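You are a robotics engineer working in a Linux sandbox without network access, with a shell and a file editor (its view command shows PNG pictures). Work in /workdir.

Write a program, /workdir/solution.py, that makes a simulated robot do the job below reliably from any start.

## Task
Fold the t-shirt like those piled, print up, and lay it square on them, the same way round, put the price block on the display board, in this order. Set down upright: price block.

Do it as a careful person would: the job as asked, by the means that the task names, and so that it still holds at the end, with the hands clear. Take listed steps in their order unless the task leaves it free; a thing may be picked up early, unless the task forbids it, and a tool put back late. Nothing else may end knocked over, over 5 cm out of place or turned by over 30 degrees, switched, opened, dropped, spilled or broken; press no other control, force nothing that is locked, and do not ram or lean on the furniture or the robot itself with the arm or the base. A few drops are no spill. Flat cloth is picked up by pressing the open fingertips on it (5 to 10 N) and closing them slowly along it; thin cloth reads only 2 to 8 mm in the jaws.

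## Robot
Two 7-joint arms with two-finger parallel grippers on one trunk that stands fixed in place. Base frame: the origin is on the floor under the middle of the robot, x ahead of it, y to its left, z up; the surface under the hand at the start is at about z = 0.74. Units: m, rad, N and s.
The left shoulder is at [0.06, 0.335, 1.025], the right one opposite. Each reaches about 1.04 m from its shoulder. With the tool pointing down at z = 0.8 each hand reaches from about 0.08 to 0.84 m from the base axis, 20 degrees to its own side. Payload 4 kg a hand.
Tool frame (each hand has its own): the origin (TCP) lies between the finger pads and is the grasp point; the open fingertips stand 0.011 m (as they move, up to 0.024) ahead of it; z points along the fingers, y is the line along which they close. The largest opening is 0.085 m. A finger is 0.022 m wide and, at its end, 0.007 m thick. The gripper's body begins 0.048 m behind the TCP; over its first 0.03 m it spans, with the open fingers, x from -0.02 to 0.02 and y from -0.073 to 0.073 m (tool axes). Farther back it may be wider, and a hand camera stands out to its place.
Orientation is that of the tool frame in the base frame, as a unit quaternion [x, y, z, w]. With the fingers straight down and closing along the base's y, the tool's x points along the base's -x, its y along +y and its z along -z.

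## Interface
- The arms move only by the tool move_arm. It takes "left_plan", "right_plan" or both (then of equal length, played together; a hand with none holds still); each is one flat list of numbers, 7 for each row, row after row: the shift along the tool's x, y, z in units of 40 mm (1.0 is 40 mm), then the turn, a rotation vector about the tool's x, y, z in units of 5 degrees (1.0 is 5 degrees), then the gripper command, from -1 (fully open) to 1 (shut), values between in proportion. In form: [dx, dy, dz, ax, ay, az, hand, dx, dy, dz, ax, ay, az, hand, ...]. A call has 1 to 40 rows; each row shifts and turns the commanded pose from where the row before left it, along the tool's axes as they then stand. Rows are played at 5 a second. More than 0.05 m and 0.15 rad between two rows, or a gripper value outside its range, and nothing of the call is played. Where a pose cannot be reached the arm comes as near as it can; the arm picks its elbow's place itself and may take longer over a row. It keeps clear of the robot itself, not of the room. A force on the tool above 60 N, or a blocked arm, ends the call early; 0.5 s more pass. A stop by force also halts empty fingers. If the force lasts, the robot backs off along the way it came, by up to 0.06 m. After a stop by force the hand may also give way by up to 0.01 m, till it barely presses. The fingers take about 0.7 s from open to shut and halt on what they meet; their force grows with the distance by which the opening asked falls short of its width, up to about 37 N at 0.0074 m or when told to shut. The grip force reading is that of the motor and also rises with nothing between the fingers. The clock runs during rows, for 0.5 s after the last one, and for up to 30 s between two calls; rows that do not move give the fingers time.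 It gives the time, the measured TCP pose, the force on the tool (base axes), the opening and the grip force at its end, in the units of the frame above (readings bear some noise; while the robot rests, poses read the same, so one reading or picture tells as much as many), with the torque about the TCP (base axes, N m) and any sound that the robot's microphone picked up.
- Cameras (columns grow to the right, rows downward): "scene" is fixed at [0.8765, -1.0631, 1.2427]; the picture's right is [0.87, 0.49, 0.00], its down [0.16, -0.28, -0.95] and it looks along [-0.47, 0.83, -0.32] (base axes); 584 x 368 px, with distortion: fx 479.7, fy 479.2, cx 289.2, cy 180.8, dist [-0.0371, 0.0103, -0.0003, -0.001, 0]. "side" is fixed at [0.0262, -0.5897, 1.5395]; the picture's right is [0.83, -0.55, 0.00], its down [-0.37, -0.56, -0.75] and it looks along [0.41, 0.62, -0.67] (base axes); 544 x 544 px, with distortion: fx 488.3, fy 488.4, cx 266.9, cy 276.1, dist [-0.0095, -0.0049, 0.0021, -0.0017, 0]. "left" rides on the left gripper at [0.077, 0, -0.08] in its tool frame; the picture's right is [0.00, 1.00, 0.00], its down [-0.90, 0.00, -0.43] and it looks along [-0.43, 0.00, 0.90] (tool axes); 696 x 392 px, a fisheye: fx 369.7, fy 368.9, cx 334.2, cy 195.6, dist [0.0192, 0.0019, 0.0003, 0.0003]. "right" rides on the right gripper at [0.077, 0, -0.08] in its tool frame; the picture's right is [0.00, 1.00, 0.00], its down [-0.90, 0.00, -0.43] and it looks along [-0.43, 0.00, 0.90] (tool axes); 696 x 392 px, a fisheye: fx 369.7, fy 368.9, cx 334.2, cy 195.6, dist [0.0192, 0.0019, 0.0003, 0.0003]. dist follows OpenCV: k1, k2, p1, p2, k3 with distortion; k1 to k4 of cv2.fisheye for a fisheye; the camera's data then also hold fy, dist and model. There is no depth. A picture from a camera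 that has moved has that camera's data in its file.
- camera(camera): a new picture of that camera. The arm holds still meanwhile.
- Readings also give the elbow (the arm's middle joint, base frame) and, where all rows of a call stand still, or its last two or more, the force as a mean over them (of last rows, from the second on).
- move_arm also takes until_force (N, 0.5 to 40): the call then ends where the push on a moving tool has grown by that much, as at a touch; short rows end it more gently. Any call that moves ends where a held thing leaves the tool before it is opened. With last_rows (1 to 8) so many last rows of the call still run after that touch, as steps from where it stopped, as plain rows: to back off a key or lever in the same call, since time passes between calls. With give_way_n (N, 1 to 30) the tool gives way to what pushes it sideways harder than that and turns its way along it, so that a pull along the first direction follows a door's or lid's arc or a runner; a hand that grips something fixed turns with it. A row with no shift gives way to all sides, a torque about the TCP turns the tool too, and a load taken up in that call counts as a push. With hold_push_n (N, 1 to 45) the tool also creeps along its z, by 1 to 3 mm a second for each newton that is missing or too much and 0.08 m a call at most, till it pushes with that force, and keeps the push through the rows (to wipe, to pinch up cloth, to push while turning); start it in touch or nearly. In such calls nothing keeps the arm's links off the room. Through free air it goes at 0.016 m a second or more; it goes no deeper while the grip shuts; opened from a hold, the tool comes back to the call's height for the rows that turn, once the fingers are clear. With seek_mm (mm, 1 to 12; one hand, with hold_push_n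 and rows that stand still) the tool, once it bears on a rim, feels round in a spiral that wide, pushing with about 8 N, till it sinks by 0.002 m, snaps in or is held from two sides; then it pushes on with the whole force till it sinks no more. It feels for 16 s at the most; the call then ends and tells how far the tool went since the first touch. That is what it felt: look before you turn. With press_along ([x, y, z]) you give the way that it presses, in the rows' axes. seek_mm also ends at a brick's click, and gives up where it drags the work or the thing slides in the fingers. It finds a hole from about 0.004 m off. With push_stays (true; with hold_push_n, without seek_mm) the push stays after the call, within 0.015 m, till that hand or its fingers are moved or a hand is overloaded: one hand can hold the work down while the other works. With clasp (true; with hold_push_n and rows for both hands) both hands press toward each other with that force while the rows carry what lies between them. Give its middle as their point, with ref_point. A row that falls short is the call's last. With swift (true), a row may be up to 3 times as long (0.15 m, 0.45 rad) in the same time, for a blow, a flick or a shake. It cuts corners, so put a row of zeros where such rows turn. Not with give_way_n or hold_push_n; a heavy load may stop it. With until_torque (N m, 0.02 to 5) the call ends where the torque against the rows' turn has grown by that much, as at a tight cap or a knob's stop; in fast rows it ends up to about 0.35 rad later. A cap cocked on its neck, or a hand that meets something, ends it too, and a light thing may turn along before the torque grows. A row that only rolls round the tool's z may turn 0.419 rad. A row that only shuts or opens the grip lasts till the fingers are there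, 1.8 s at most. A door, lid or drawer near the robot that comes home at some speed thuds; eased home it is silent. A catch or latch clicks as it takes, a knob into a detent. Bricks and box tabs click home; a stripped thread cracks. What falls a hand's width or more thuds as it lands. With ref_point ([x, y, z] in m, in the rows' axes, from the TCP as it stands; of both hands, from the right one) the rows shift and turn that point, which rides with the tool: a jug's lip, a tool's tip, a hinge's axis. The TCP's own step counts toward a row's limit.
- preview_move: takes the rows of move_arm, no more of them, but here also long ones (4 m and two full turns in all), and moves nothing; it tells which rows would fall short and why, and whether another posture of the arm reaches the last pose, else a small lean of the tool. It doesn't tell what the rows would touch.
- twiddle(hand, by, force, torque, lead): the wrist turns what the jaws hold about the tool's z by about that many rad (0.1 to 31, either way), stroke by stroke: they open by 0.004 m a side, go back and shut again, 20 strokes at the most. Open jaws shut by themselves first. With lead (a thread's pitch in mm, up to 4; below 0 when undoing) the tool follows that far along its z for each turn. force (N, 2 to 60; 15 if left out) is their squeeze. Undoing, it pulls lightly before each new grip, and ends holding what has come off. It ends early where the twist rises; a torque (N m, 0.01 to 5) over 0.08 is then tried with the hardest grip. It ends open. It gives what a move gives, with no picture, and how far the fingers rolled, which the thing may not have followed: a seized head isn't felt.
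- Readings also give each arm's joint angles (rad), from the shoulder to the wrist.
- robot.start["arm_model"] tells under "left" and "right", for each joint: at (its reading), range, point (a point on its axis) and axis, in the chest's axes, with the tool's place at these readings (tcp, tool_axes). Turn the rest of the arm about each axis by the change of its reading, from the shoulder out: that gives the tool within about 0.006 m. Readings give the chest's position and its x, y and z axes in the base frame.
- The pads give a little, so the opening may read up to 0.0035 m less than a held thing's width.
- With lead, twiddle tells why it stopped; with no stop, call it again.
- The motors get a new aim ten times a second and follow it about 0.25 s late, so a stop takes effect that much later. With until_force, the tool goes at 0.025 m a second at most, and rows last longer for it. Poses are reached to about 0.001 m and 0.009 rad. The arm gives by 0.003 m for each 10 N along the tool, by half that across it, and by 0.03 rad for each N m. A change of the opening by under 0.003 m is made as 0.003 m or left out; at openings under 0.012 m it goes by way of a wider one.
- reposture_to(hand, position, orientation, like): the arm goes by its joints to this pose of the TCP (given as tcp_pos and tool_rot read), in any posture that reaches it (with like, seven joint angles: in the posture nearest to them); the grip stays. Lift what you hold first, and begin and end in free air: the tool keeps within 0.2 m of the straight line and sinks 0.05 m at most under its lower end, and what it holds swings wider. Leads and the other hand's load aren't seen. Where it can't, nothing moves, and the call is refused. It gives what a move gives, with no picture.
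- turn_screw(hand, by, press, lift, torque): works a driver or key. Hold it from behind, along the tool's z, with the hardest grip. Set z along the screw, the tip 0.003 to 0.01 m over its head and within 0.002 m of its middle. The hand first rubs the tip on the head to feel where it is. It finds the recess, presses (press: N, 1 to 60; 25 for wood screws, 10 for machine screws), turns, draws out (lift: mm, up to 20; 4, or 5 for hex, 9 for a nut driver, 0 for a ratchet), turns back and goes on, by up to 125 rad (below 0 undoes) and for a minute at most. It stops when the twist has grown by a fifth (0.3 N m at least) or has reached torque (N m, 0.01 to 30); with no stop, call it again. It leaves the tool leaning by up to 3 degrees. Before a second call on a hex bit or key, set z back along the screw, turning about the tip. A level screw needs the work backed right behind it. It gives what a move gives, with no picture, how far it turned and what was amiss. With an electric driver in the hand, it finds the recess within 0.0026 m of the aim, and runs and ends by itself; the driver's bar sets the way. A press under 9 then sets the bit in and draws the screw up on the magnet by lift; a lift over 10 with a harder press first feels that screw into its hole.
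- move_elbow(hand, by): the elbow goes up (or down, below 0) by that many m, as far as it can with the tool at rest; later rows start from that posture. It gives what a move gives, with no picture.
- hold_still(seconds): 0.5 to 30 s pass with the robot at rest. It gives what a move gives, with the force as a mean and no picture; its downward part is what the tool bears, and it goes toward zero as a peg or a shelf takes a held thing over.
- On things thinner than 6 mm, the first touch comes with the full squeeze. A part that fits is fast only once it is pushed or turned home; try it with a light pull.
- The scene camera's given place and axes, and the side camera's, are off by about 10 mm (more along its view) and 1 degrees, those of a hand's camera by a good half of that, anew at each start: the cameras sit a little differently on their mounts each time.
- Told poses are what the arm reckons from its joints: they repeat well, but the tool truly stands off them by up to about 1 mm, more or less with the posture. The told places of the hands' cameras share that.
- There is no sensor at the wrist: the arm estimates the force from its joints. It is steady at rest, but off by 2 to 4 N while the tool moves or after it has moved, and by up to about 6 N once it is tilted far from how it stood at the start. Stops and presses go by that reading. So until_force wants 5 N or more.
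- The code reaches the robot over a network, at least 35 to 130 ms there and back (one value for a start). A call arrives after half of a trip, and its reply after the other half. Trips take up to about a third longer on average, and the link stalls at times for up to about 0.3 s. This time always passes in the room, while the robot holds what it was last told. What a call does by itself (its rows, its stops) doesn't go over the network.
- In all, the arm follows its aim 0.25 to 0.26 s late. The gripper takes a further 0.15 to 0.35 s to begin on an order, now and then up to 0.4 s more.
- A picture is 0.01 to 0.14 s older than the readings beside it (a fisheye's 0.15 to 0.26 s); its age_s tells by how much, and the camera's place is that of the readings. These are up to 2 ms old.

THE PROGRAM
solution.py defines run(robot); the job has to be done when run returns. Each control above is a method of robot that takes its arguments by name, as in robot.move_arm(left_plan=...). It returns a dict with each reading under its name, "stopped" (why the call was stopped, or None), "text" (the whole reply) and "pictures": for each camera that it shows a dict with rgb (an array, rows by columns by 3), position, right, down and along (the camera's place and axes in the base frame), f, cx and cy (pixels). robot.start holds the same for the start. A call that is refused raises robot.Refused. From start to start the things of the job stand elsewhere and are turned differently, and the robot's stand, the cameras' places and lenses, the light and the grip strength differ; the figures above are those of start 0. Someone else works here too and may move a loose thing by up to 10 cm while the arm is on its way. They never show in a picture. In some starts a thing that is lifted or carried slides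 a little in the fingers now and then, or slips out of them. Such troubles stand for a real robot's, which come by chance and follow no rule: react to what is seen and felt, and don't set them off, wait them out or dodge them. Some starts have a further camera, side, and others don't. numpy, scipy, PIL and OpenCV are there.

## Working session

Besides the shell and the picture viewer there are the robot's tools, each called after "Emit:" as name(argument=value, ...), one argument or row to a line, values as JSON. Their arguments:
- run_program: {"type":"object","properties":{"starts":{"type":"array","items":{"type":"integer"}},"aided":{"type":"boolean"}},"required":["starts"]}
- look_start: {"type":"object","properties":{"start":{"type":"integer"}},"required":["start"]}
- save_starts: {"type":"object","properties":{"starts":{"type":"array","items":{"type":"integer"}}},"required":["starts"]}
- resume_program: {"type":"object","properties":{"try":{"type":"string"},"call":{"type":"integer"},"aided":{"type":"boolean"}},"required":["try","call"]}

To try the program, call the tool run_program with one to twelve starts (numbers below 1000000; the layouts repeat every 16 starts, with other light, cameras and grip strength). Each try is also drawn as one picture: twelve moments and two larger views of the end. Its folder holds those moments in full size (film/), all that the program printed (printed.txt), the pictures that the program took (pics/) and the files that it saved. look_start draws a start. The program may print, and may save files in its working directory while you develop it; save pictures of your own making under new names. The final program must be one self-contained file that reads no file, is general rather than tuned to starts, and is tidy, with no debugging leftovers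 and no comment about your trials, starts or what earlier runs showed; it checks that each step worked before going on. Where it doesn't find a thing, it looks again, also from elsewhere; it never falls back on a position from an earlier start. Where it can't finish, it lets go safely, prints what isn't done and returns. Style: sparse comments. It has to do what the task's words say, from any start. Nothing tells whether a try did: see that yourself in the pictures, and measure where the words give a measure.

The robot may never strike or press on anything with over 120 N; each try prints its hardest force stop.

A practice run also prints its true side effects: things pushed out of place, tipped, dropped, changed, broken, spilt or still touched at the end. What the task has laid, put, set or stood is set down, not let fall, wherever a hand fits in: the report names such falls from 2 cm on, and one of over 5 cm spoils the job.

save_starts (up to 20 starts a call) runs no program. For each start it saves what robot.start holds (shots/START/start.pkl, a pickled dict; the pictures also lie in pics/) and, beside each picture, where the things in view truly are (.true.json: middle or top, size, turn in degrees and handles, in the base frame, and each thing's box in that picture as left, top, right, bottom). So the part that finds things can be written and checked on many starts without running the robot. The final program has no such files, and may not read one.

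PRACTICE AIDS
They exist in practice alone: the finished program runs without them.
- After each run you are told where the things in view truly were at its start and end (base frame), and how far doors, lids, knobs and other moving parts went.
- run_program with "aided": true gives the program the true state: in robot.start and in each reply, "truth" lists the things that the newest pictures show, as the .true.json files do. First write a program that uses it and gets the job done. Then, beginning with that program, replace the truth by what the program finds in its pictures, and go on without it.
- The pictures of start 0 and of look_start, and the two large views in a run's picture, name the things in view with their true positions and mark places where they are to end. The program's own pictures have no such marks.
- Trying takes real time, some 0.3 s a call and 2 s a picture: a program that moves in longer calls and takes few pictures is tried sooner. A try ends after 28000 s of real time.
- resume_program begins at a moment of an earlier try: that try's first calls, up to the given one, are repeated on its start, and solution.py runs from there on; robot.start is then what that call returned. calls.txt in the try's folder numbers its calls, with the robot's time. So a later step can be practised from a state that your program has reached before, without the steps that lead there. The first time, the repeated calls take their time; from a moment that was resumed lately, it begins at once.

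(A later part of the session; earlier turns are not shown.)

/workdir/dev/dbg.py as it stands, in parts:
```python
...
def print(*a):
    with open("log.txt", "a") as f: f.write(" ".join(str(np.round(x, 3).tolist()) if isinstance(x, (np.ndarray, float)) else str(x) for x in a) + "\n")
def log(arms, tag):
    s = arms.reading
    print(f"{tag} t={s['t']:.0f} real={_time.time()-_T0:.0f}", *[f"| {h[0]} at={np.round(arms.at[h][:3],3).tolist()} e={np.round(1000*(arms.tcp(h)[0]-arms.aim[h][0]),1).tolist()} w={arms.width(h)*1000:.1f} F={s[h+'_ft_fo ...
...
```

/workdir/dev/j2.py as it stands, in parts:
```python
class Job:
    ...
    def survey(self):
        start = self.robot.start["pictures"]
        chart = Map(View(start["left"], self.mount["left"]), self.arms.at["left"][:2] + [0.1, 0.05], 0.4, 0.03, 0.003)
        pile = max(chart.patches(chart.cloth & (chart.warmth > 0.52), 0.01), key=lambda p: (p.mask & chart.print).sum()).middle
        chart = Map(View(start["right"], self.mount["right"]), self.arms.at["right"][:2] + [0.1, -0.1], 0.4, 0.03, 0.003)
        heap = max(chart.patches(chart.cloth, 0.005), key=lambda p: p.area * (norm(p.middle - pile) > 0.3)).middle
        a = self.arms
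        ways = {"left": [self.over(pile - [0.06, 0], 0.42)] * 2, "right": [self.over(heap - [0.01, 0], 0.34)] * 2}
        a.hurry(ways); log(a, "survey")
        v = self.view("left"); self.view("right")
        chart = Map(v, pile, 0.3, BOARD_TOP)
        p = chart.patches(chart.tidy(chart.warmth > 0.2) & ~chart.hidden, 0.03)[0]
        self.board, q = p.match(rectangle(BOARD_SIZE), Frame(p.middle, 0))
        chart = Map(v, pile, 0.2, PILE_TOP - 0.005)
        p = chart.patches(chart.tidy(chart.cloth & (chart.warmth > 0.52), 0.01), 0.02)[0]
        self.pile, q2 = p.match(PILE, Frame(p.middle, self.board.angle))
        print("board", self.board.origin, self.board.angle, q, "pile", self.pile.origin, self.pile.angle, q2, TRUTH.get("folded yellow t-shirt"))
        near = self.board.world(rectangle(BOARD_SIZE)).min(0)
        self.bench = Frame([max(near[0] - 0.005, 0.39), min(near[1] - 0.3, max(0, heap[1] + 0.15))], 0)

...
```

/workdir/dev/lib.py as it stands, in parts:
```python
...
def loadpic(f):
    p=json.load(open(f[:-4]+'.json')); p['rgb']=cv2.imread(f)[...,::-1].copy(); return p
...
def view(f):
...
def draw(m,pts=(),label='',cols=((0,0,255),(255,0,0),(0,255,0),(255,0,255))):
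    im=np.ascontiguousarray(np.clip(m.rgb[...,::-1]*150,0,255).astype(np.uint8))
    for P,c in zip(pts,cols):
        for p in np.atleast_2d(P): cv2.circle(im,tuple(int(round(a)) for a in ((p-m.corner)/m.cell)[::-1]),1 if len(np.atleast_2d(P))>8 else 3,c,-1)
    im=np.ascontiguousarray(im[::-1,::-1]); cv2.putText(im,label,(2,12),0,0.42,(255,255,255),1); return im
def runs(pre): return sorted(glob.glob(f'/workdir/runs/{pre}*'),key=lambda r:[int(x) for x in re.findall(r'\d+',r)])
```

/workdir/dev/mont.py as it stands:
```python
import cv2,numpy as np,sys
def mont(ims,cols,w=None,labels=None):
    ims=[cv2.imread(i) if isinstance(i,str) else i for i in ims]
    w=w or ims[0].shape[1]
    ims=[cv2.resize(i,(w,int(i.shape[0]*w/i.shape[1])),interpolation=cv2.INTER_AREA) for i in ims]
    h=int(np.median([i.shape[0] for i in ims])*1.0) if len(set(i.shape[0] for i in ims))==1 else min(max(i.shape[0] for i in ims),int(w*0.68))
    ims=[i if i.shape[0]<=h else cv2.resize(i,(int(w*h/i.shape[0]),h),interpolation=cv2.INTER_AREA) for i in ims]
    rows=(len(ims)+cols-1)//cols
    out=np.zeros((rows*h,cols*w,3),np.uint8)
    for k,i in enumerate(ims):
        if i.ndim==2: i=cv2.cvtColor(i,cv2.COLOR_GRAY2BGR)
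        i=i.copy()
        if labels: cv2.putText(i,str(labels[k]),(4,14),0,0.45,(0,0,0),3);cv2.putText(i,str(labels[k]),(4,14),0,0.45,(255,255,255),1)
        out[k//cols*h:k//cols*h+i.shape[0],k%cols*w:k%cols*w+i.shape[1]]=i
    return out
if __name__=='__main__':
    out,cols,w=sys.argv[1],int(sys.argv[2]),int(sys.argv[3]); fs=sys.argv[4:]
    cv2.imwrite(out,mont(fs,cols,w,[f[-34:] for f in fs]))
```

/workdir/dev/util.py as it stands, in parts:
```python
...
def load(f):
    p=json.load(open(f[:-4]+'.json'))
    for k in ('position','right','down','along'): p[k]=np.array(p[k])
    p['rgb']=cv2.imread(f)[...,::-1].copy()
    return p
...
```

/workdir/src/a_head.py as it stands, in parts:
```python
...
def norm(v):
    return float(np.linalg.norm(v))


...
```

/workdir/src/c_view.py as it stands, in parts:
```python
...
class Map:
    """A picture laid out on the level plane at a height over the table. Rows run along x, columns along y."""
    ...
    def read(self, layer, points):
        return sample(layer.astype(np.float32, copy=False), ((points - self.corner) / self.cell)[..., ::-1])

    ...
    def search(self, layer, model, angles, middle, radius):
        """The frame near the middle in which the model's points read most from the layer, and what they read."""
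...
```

View /tmp/m1.jpg

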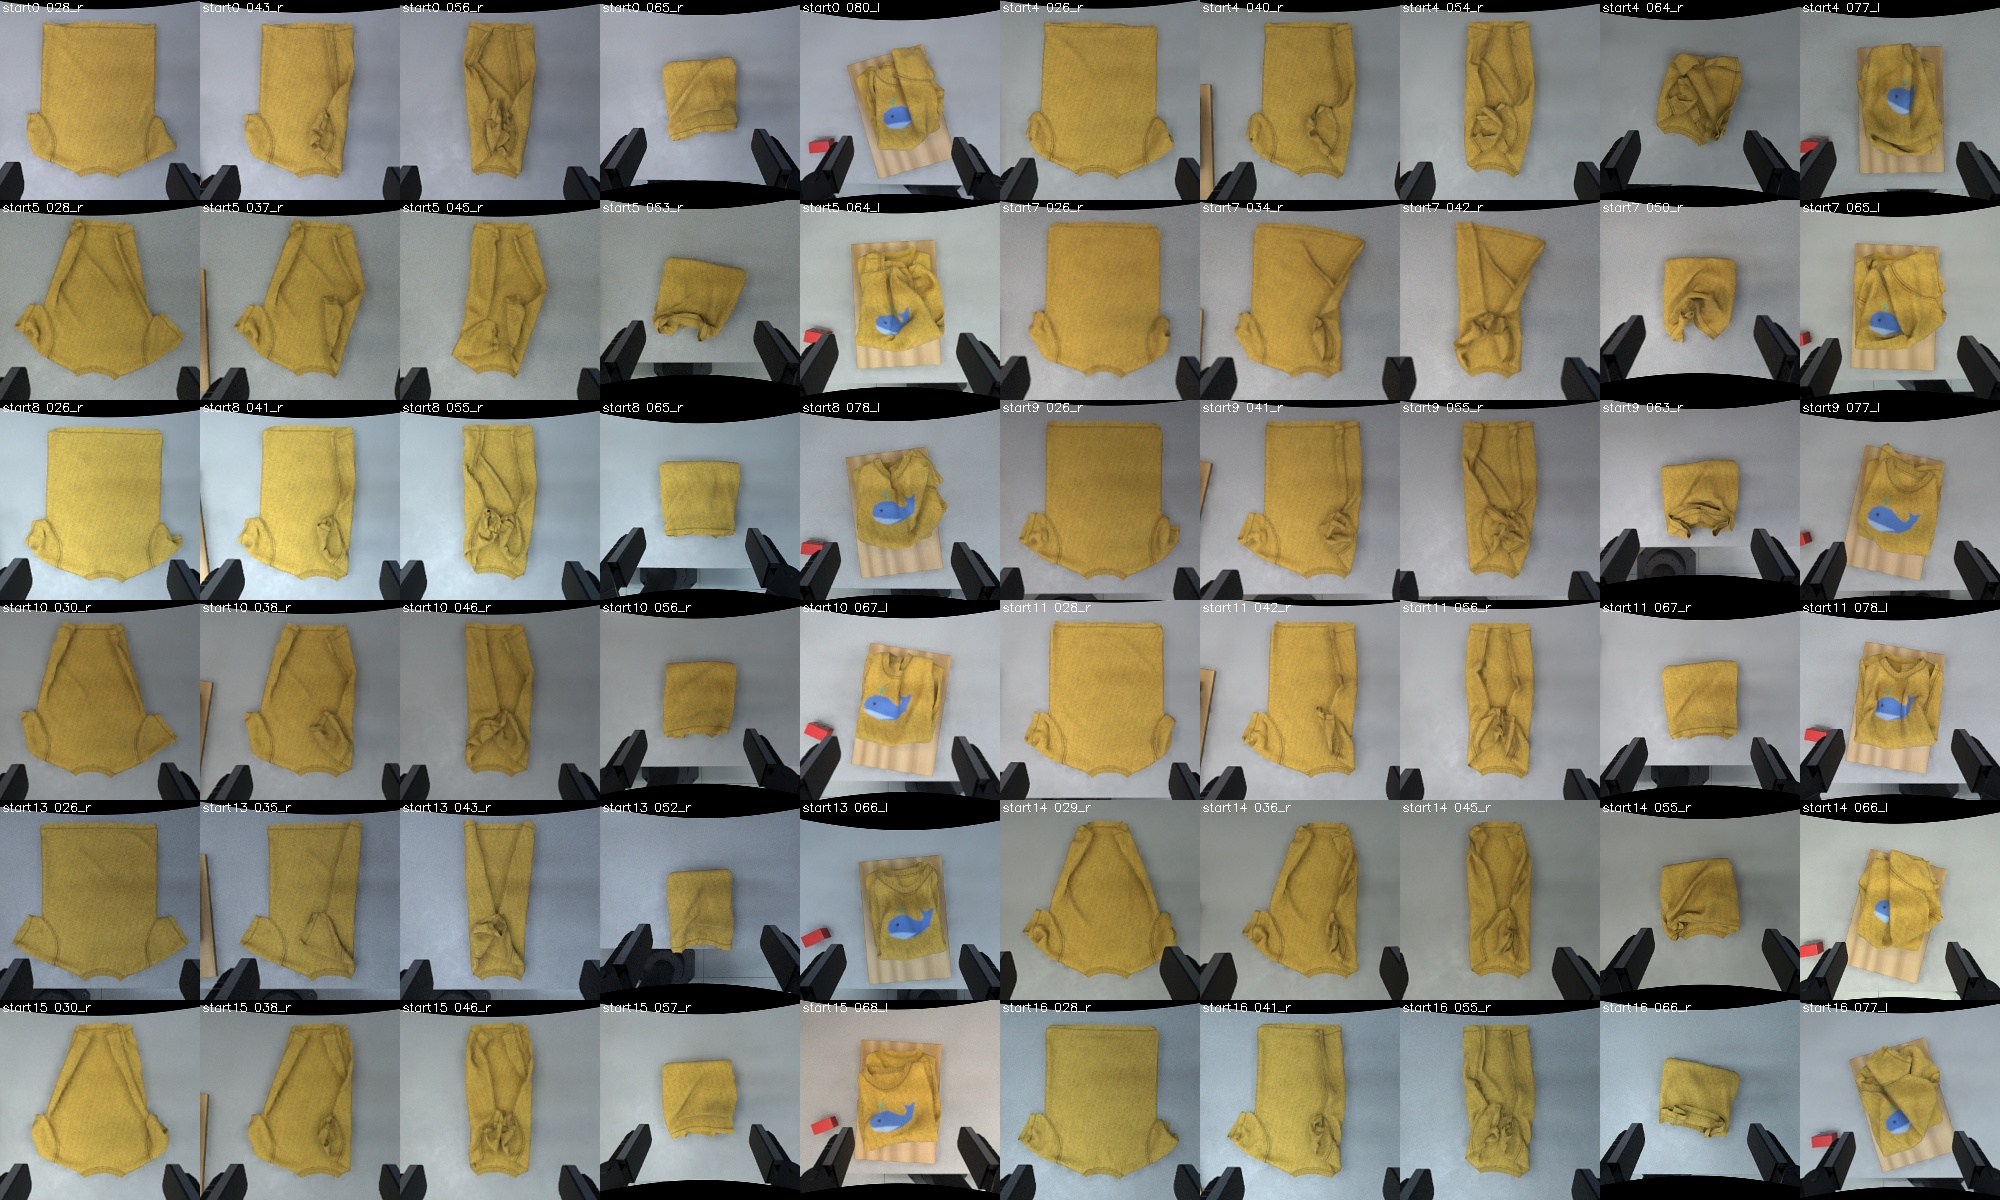

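View /workdir/start0/pics/000_side.png

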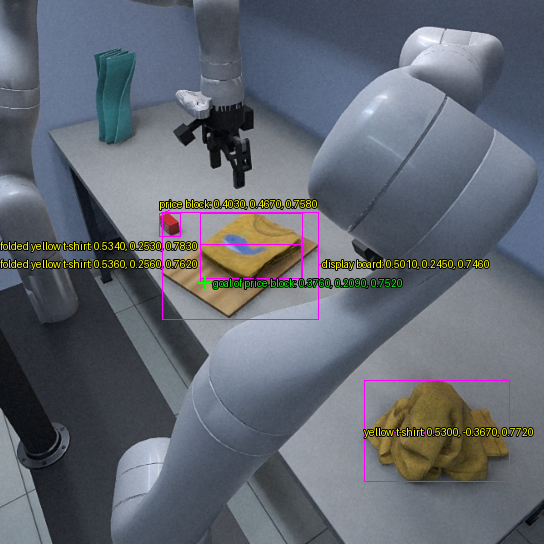

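```bash
cd /workdir && cat > /tmp/a.py <<'E'
exec(open('/workdir/dev/lib.py').read())
ims=[];lab=[]
for R in runs('008'):
    fs=sorted(glob.glob(R+'/pics/*scene.png'))[2:]
    L=open(R+'/log.txt').read()
    tr=[eval(re.search(r'\[\[.*\]\]',l).group(0)) for l in L.split('\n') if 'truth' in l]
    for f,t in zip(fs,[tr[-4],tr[-3],tr[-1]]):
        p=loadpic(f); c=np.mean(t,0); A=np.array([p[k] for k in('right','down','along')]); d=A@(c-p['position'])
        u,v=p['cx']+p['f']*d[0]/d[2],p['cy']+p['f']*d[1]/d[2]; r=p['f']*0.2/d[2]
        M=np.array([[160/r,0,160-u*160/r],[0,160/r,140-v*160/r]])
        ims.append(cv2.warpAffine(cv2.imread(f),M,(320,280),flags=cv2.INTER_CUBIC)); lab.append(R[-7:])
cv2.imwrite('/tmp/m1.jpg',mont(ims,6,320,lab))
E
python3 /tmp/a.py
```

```text
(no output)
```

View /tmp/m1.jpg

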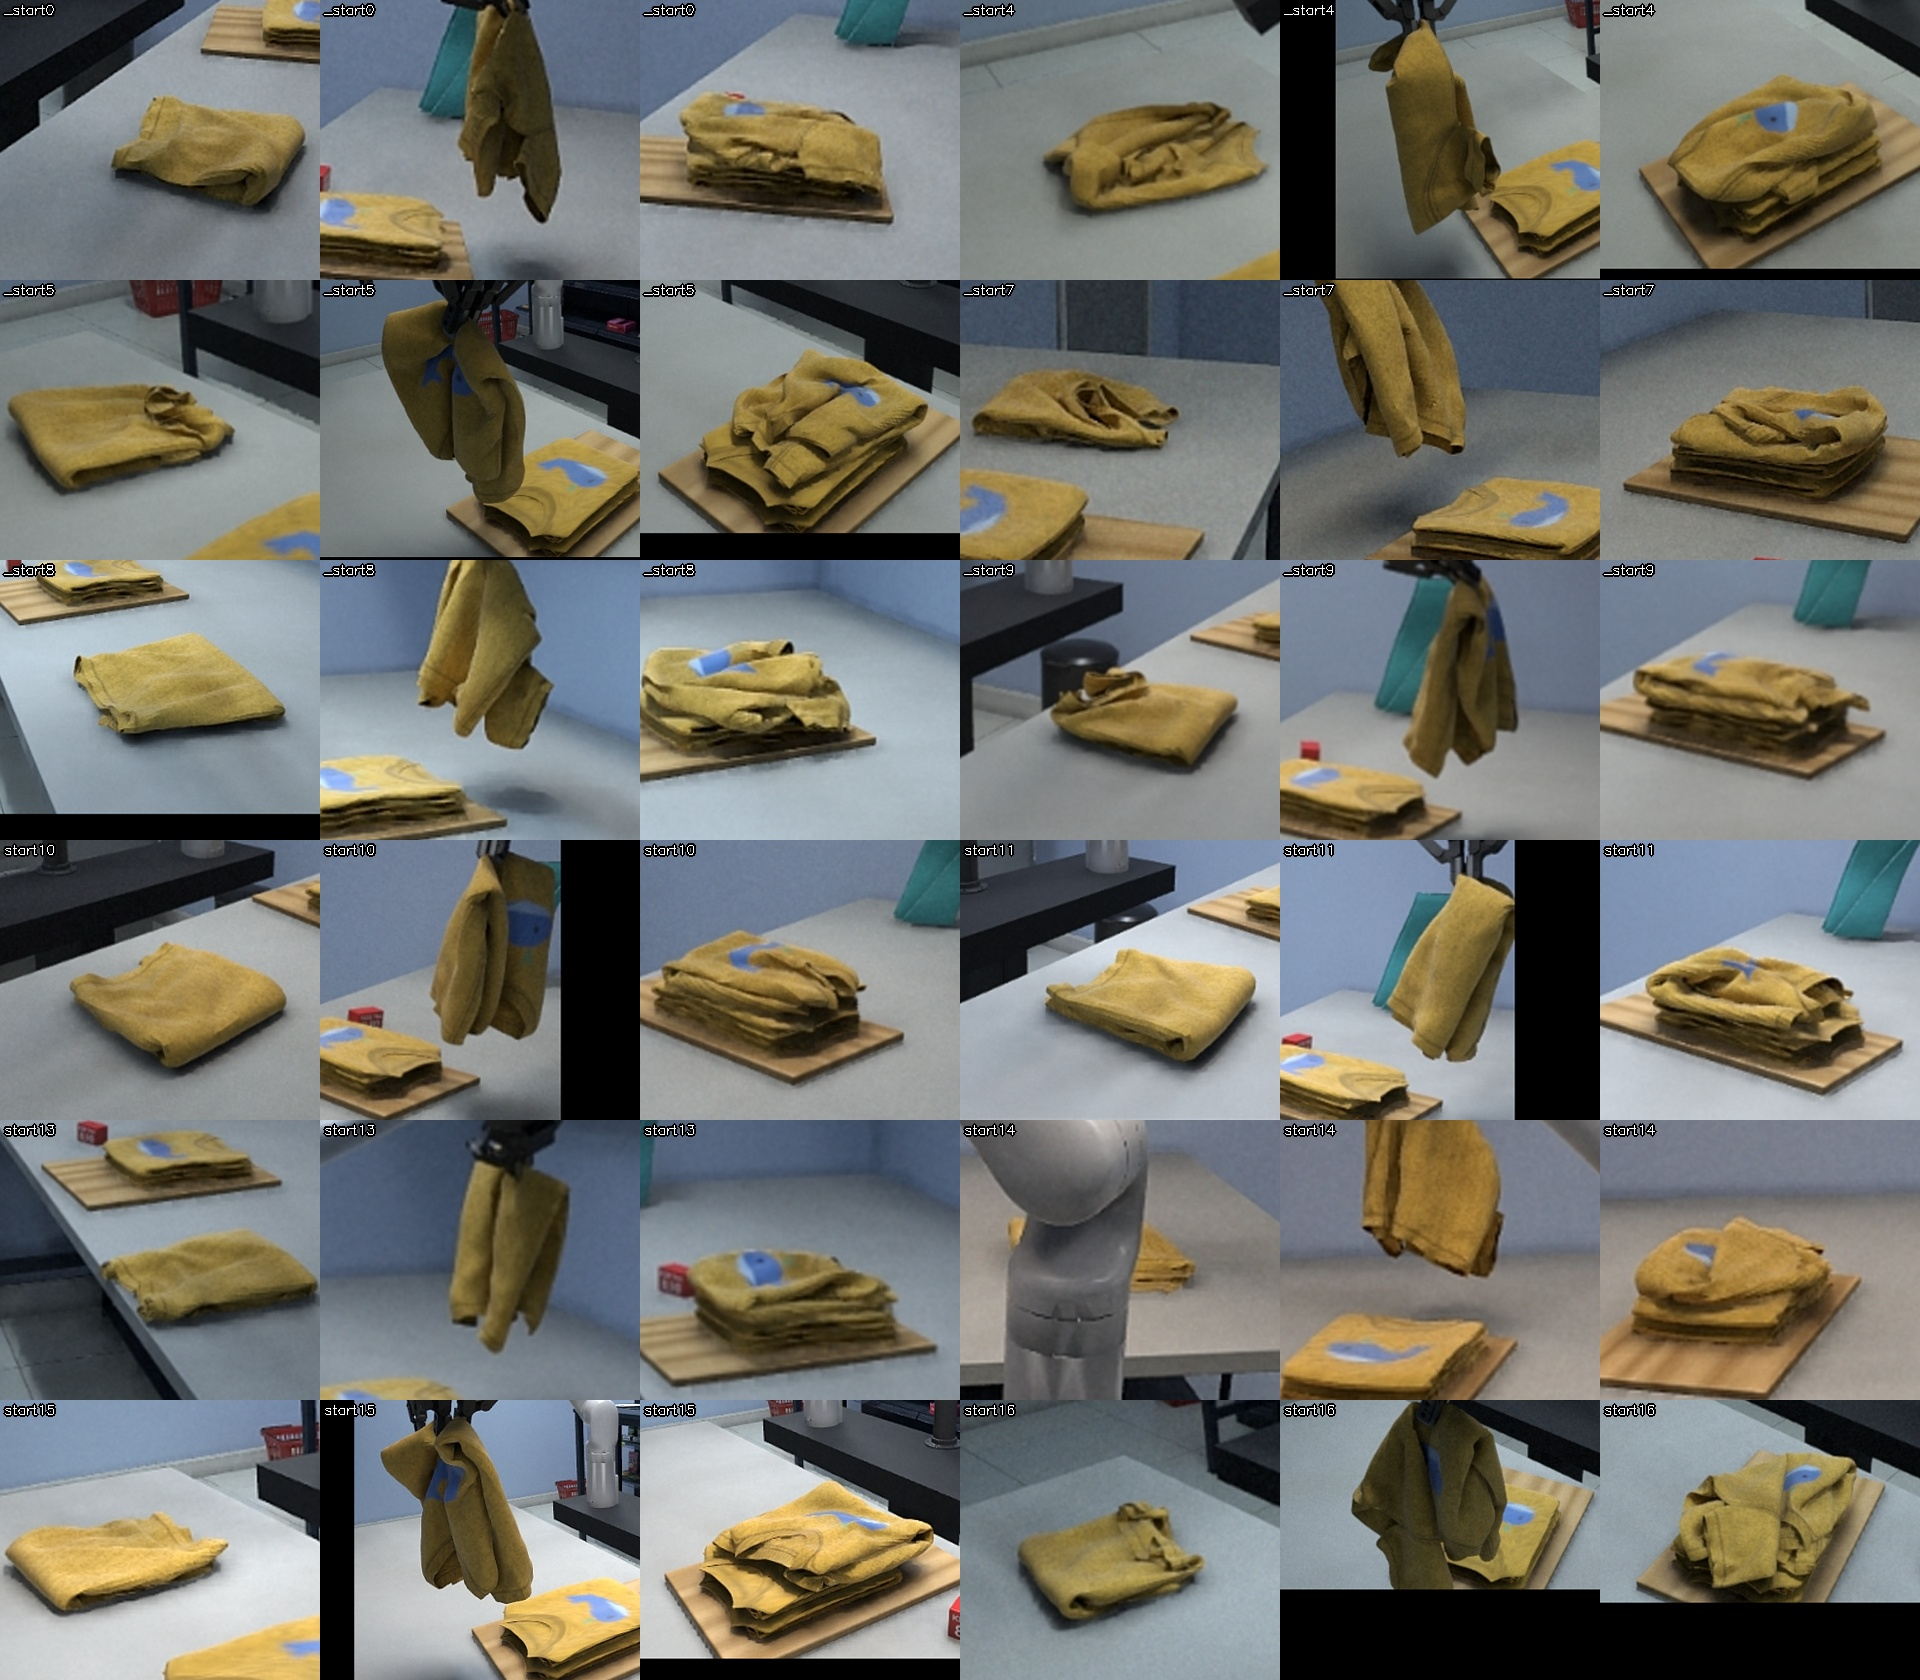

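```bash
cd /workdir && cat > /tmp/a.py <<'E'
exec(open('/workdir/dev/lib.py').read())
ims=[];lab=[]
for R in runs('008'):
    fs=sorted(glob.glob(R+'/pics/*right.png'))[3:7]
    L=open(R+'/log.txt').read()
    o=np.array(eval(re.search(r'flat (\[.*?\])',L).group(1)))
    for f in fs:
        m=Map(view(f),o+[0.1,0],0.27,0.008,0.0011)
        ims.append(draw(m,label=R[-7:])[130:350])
cv2.imwrite('/tmp/m1.jpg',mont(ims[:32],4))
E
python3 /tmp/a.py; python3 - <<'E'
import json,glob,numpy as np
for k in range(16):
    T={}
    for f in glob.glob(f'/workdir/shots/{k}/pics/*.true.json'):
        for t in json.load(open(f))['things']:
            if 'centre' in t: T[t['name']]=t
    print(k,'board',T['display board']['centre'][:2],T['display board']['yaw']+90,'heap',T['yellow t-shirt']['centre'][:2],'block',T['price block']['centre'][:2],T['price block']['yaw'])
E
```

```text
0 board [0.501, 0.245] 16.0 heap [0.53, -0.367] block [0.403, 0.467] -84.0
1 board [0.645, 0.119] 2.0 heap [0.639, -0.446] block [0.585, 0.312] -87.0
2 board [0.59, 0.158] 3.0 heap [0.652, -0.438] block [0.511, 0.403] -84.0
3 board [0.59, 0.191] -7.0 heap [0.681, -0.469] block [0.519, 0.378] -63.0
4 board [0.507, 0.088] 2.0 heap [0.443, -0.579] block [0.411, 0.31] -92.0
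5 board [0.556, 0.296] 2.0 heap [0.505, -0.268] block [0.472, 0.503] -101.0Traceback (most recent call last):
  File "<stdin>", line 7, in <module>
KeyError: 'display board'
```

View /tmp/m1.jpg

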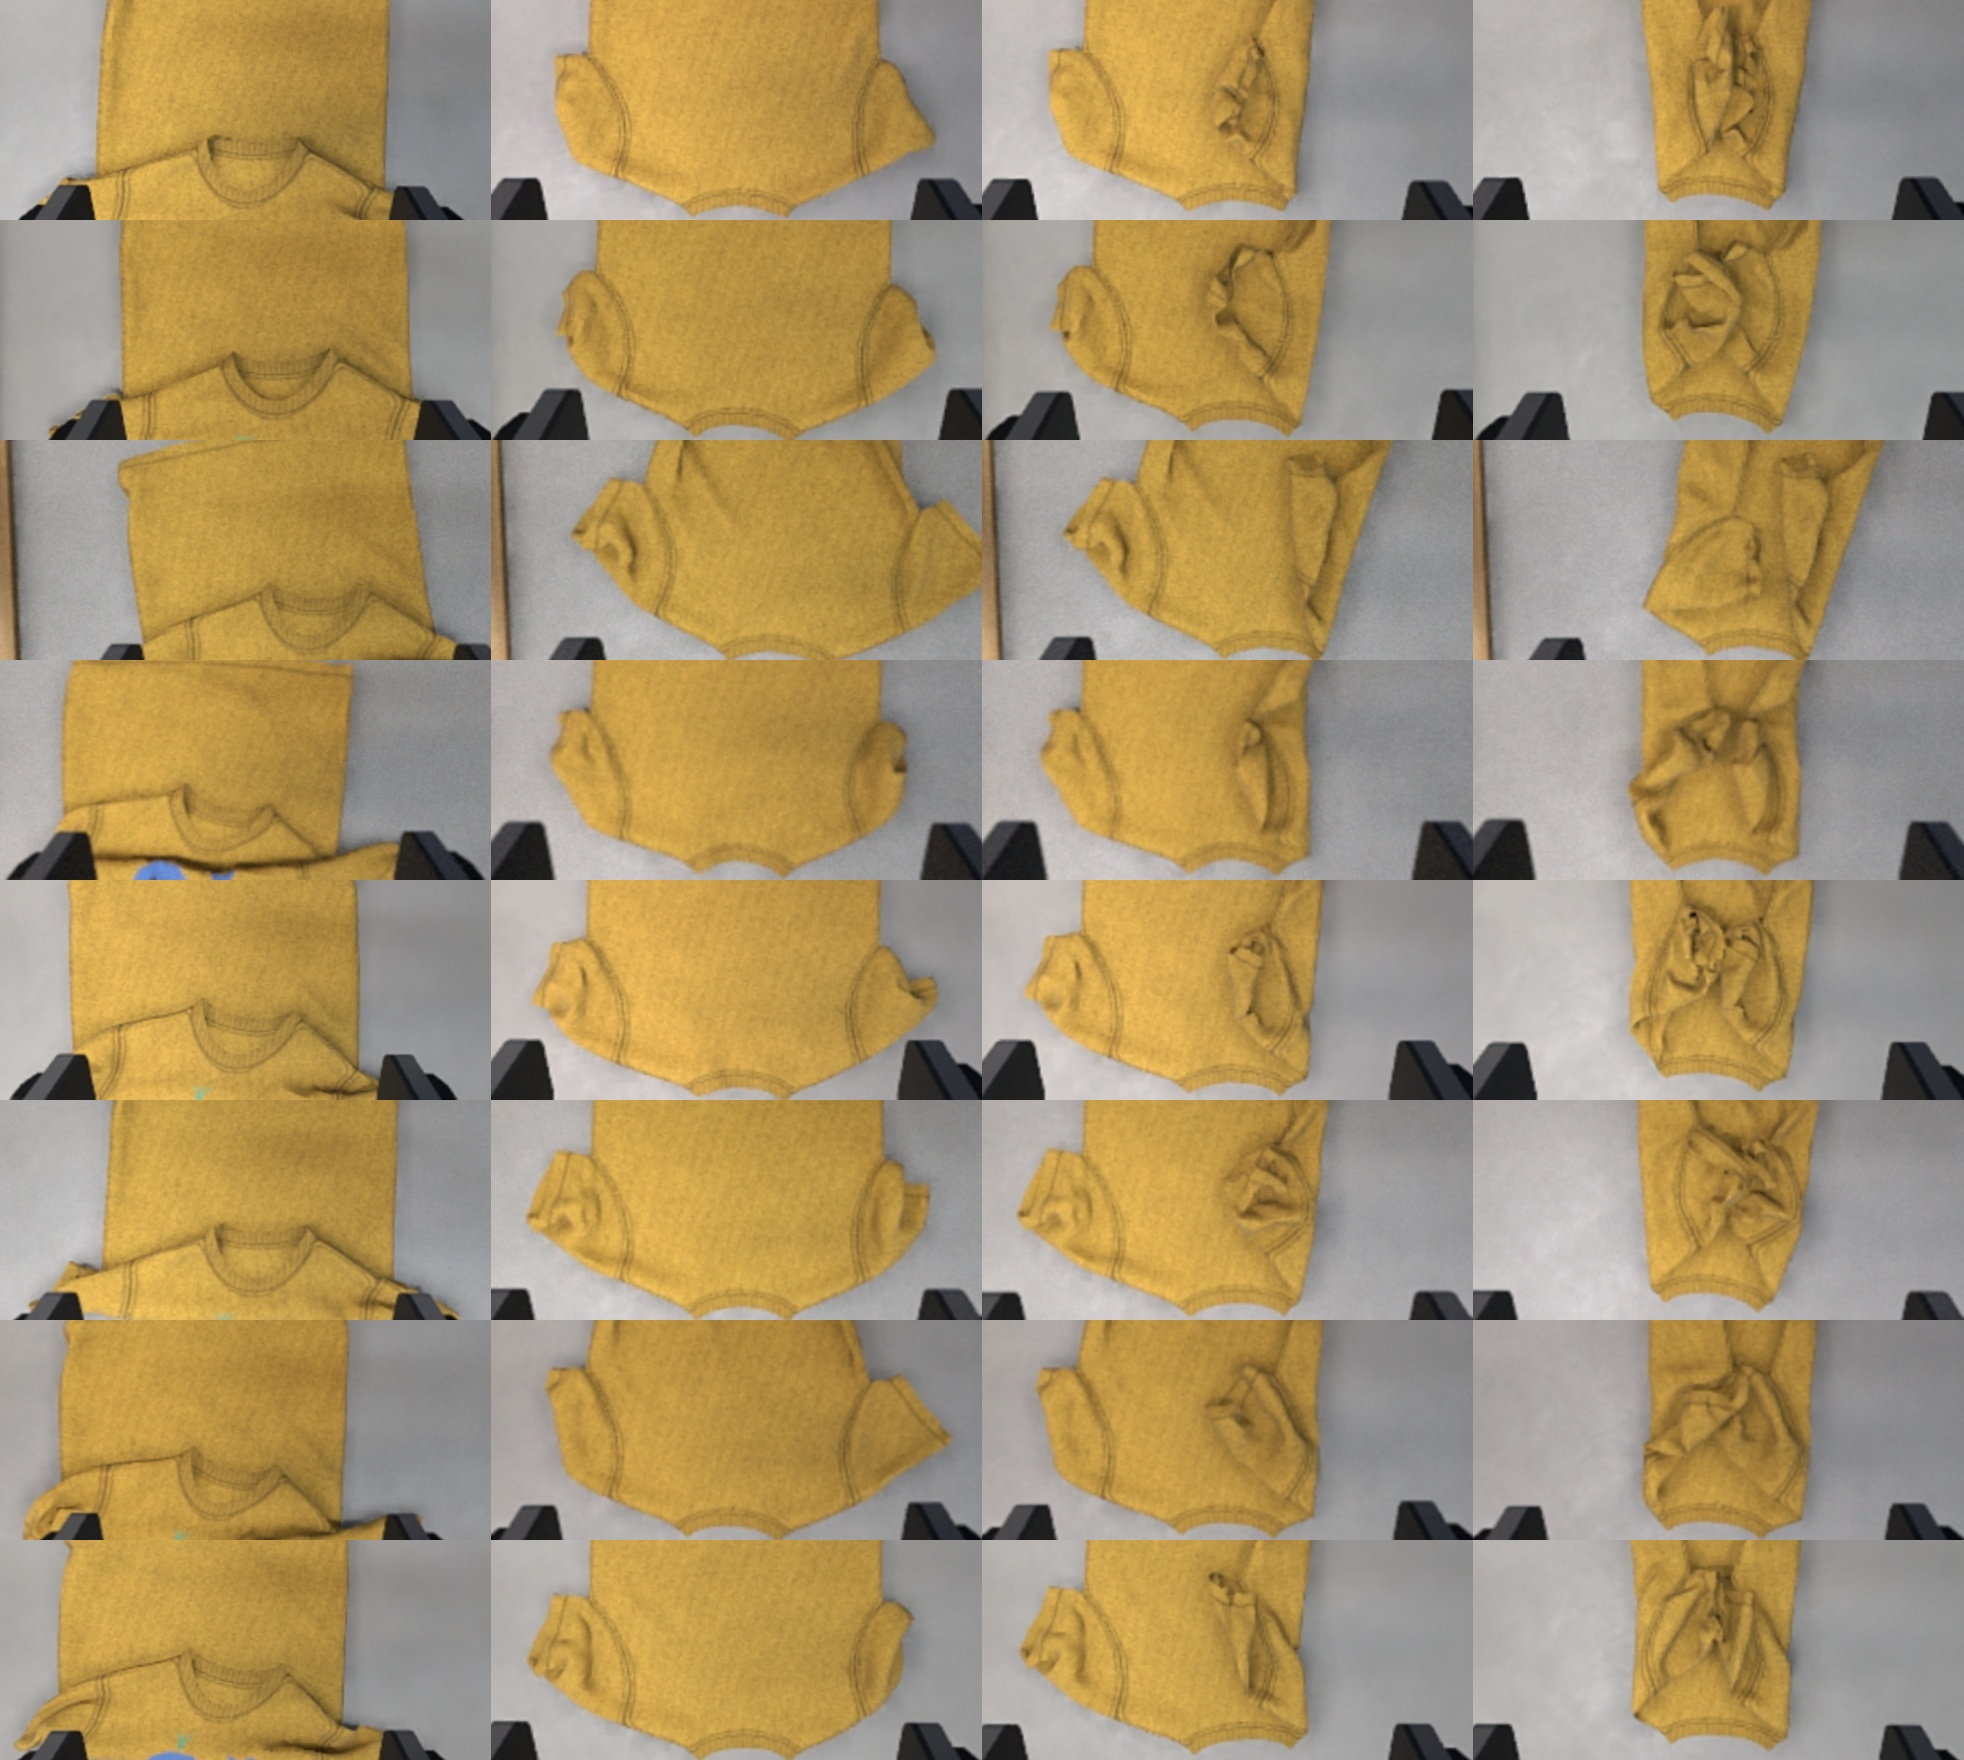

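```bash
cd /workdir && cat > /tmp/a.py <<'E'
exec(open('/workdir/dev/lib.py').read())
ims=[];lab=[]
for R in runs('008'):
    f=sorted(glob.glob(R+'/pics/*scene.png'))[1]
    L=open(R+'/log.txt').read()
    tr=[eval(re.search(r'\[\[.*\]\]',l).group(0)) for l in L.split('\n') if 'truth' in l]
    print(R[-7:],re.findall(r'w=([\d.]+)',[l for l in L.split('\n') if l.startswith('laid')][0]),re.search("shut': ([\d.]+)",L).group(1), np.round(np.linalg.norm(np.subtract(tr[5][2],tr[5][3])),3))
    p=loadpic(f); c=np.mean(tr[4][2:],0); A=np.array([p[k] for k in('right','down','along')]); d=A@(c-p['position'])
    u,v=p['cx']+p['f']*d[0]/d[2],p['cy']+p['f']*d[1]/d[2]; r=p['f']*0.24/d[2]
    M=np.array([[200/r,0,200-u*200/r],[0,200/r,140-v*200/r]])
    ims.append(cv2.warpAffine(cv2.imread(f),M,(400,260),flags=cv2.INTER_CUBIC)); lab.append(R[-7:])
cv2.imwrite('/tmp/m1.jpg',mont(ims,4,400,lab))
for k in range(16):
    T={}
    for f in glob.glob(f'/workdir/shots/{k}/pics/*.true.json'):
        for t in json.load(open(f))['things']:
            if 'centre' in t: T[t['name']]=t
    g=lambda n:(T[n]['centre'][:2],T[n].get('yaw')) if n in T else None
    print(k,g('folded yellow t-shirt'),'heap',g('yellow t-shirt'),'block',g('price block'))
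E
python3 /tmp/a.py
```

```text
_start0 ['3.9', '2.8'] 0 0.368
_start4 ['3.6', '2.9'] 0.0006 0.379
_start5 ['4.6', '3.0'] 0 0.44
_start7 ['4.5', '2.8'] 0.0006 0.337
_start8 ['4.0', '2.8'] 0 0.425
_start9 ['3.6', '2.9'] 0.0006 0.432
start10 ['2.3', '2.3'] 0.0006 0.388
start11 ['3.5', '2.9'] 0 0.389
start13 ['2.0', '2.8'] 0 0.47
start14 ['4.1', '2.4'] 0 0.384
start15 ['2.9', '2.9'] 0.0006 0.321
start16 ['4.4', '2.7'] 0.0006 0.418
0 ([0.536, 0.256], -74.0) heap ([0.53, -0.367], None) block ([0.403, 0.467], -84.0)
1 ([0.681, 0.121], -89.0) heap ([0.639, -0.446], None) block ([0.585, 0.312], -87.0)
2 ([0.626, 0.161], -88.0) heap ([0.652, -0.438], None) block ([0.511, 0.403], -84.0)
3 ([0.626, 0.188], -98.0) heap ([0.681, -0.469], None) block ([0.519, 0.378], -63.0)
4 ([0.543, 0.09], -89.0) heap ([0.443, -0.579], None) block ([0.411, 0.31], -92.0)
5 ([0.592, 0.299], -88.0) heap ([0.505, -0.268], None) block ([0.472, 0.503], -101.0)
6 None heap ([0.707, -0.388], None) block ([0.599, 0.504], -114.0)
7 ([0.477, 0.19], -94.0) heap ([0.389, -0.446], None) block ([0.358, 0.454], -83.0)
8 ([0.587, 0.2], -83.0) heap ([0.563, -0.428], None) block ([0.456, 0.411], -96.0)
9 ([0.694, 0.193], -103.0) heap ([0.601, -0.461], None) block ([0.585, 0.46], -72.0)
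10 ([0.575, 0.226], -100.0) heap ([0.622, -0.396], None) block ([0.481, 0.453], -114.0)
11 ([0.589, 0.245], -100.0) heap ([0.592, -0.377], None) block ([0.478, 0.461], -99.0)
12 ([0.675, 0.292], -94.0) heap ([0.678, -0.338], None) block ([0.588, 0.545], -91.0)
13 ([0.618, 0.165], -86.0) heap ([0.645, -0.473], None) block ([0.534, 0.4], -64.0)
14 ([0.542, 0.669], -106.0) heap ([0.518, 0.024], None) block ([0.414, 0.911], -81.0)
15 ([0.532, 0.301], -94.0) heap ([0.459, -0.403], None) block ([0.43, 0.504], -69.0)/tmp/a.py:7: SyntaxWarning: invalid escape sequence '\d'
  print(R[-7:],re.findall(r'w=([\d.]+)',[l for l in L.split('\n') if l.startswith('laid')][0]),re.search("shut': ([\d.]+)",L).group(1), np.round(np.linalg.norm(np.subtract(tr[5][2],tr[5][3])),3))
```

View /tmp/m1.jpg

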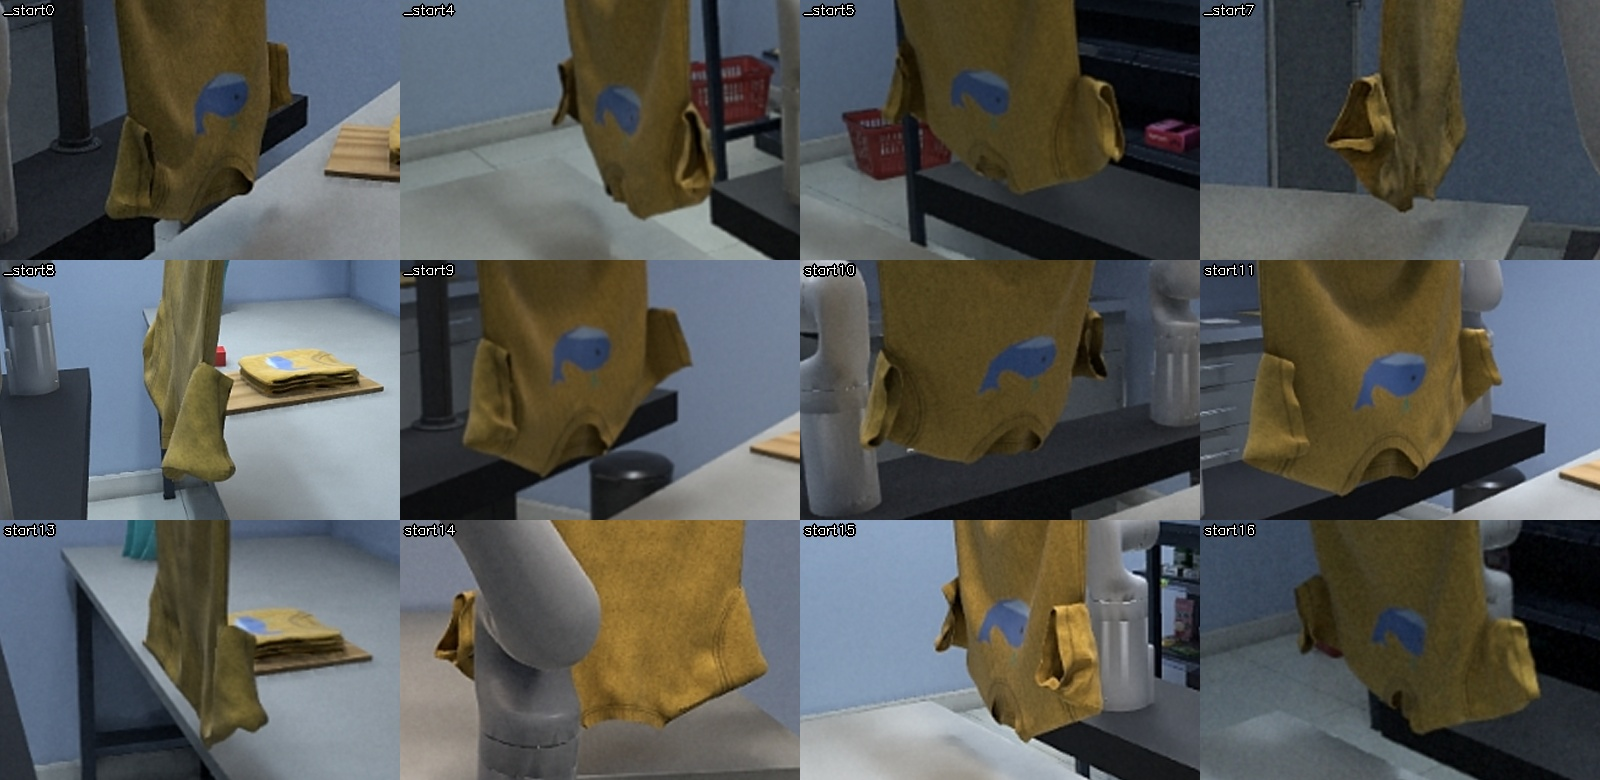

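```bash
cd /workdir && cat > /tmp/a.py <<'E'
exec(open('/workdir/dev/lib.py').read())
ims=[];lab=[]
for R in runs('008'):
    if R.split('start')[1] not in ('0','4','7','10','13','14'): continue
    fs=sorted(glob.glob(R+'/pics/*right.png'))[1:3]
    L=open(R+'/log.txt').read()
    tr=[np.array(eval(re.search(r'\[\[.*\]\]',l).group(0)))[:,:2] for l in L.split('\n') if 'truth' in l]
    m=Map(view(fs[0]),tr[1][2:].mean(0),0.17,0.004,0.0007); ims.append(draw(m,[tr[1][2:],tr[1][:2]],label=R[-7:]))
    m=Map(view(fs[1]),tr[2][2]+[-0.03,0.08],0.17,0.004,0.0007); ims.append(draw(m,[tr[2][2:3],tr[2][:2]],label=R[-7:]))
cv2.imwrite('/tmp/m1.jpg',mont(ims,4))
E
python3 /tmp/a.py
```

```text
(no output)
```

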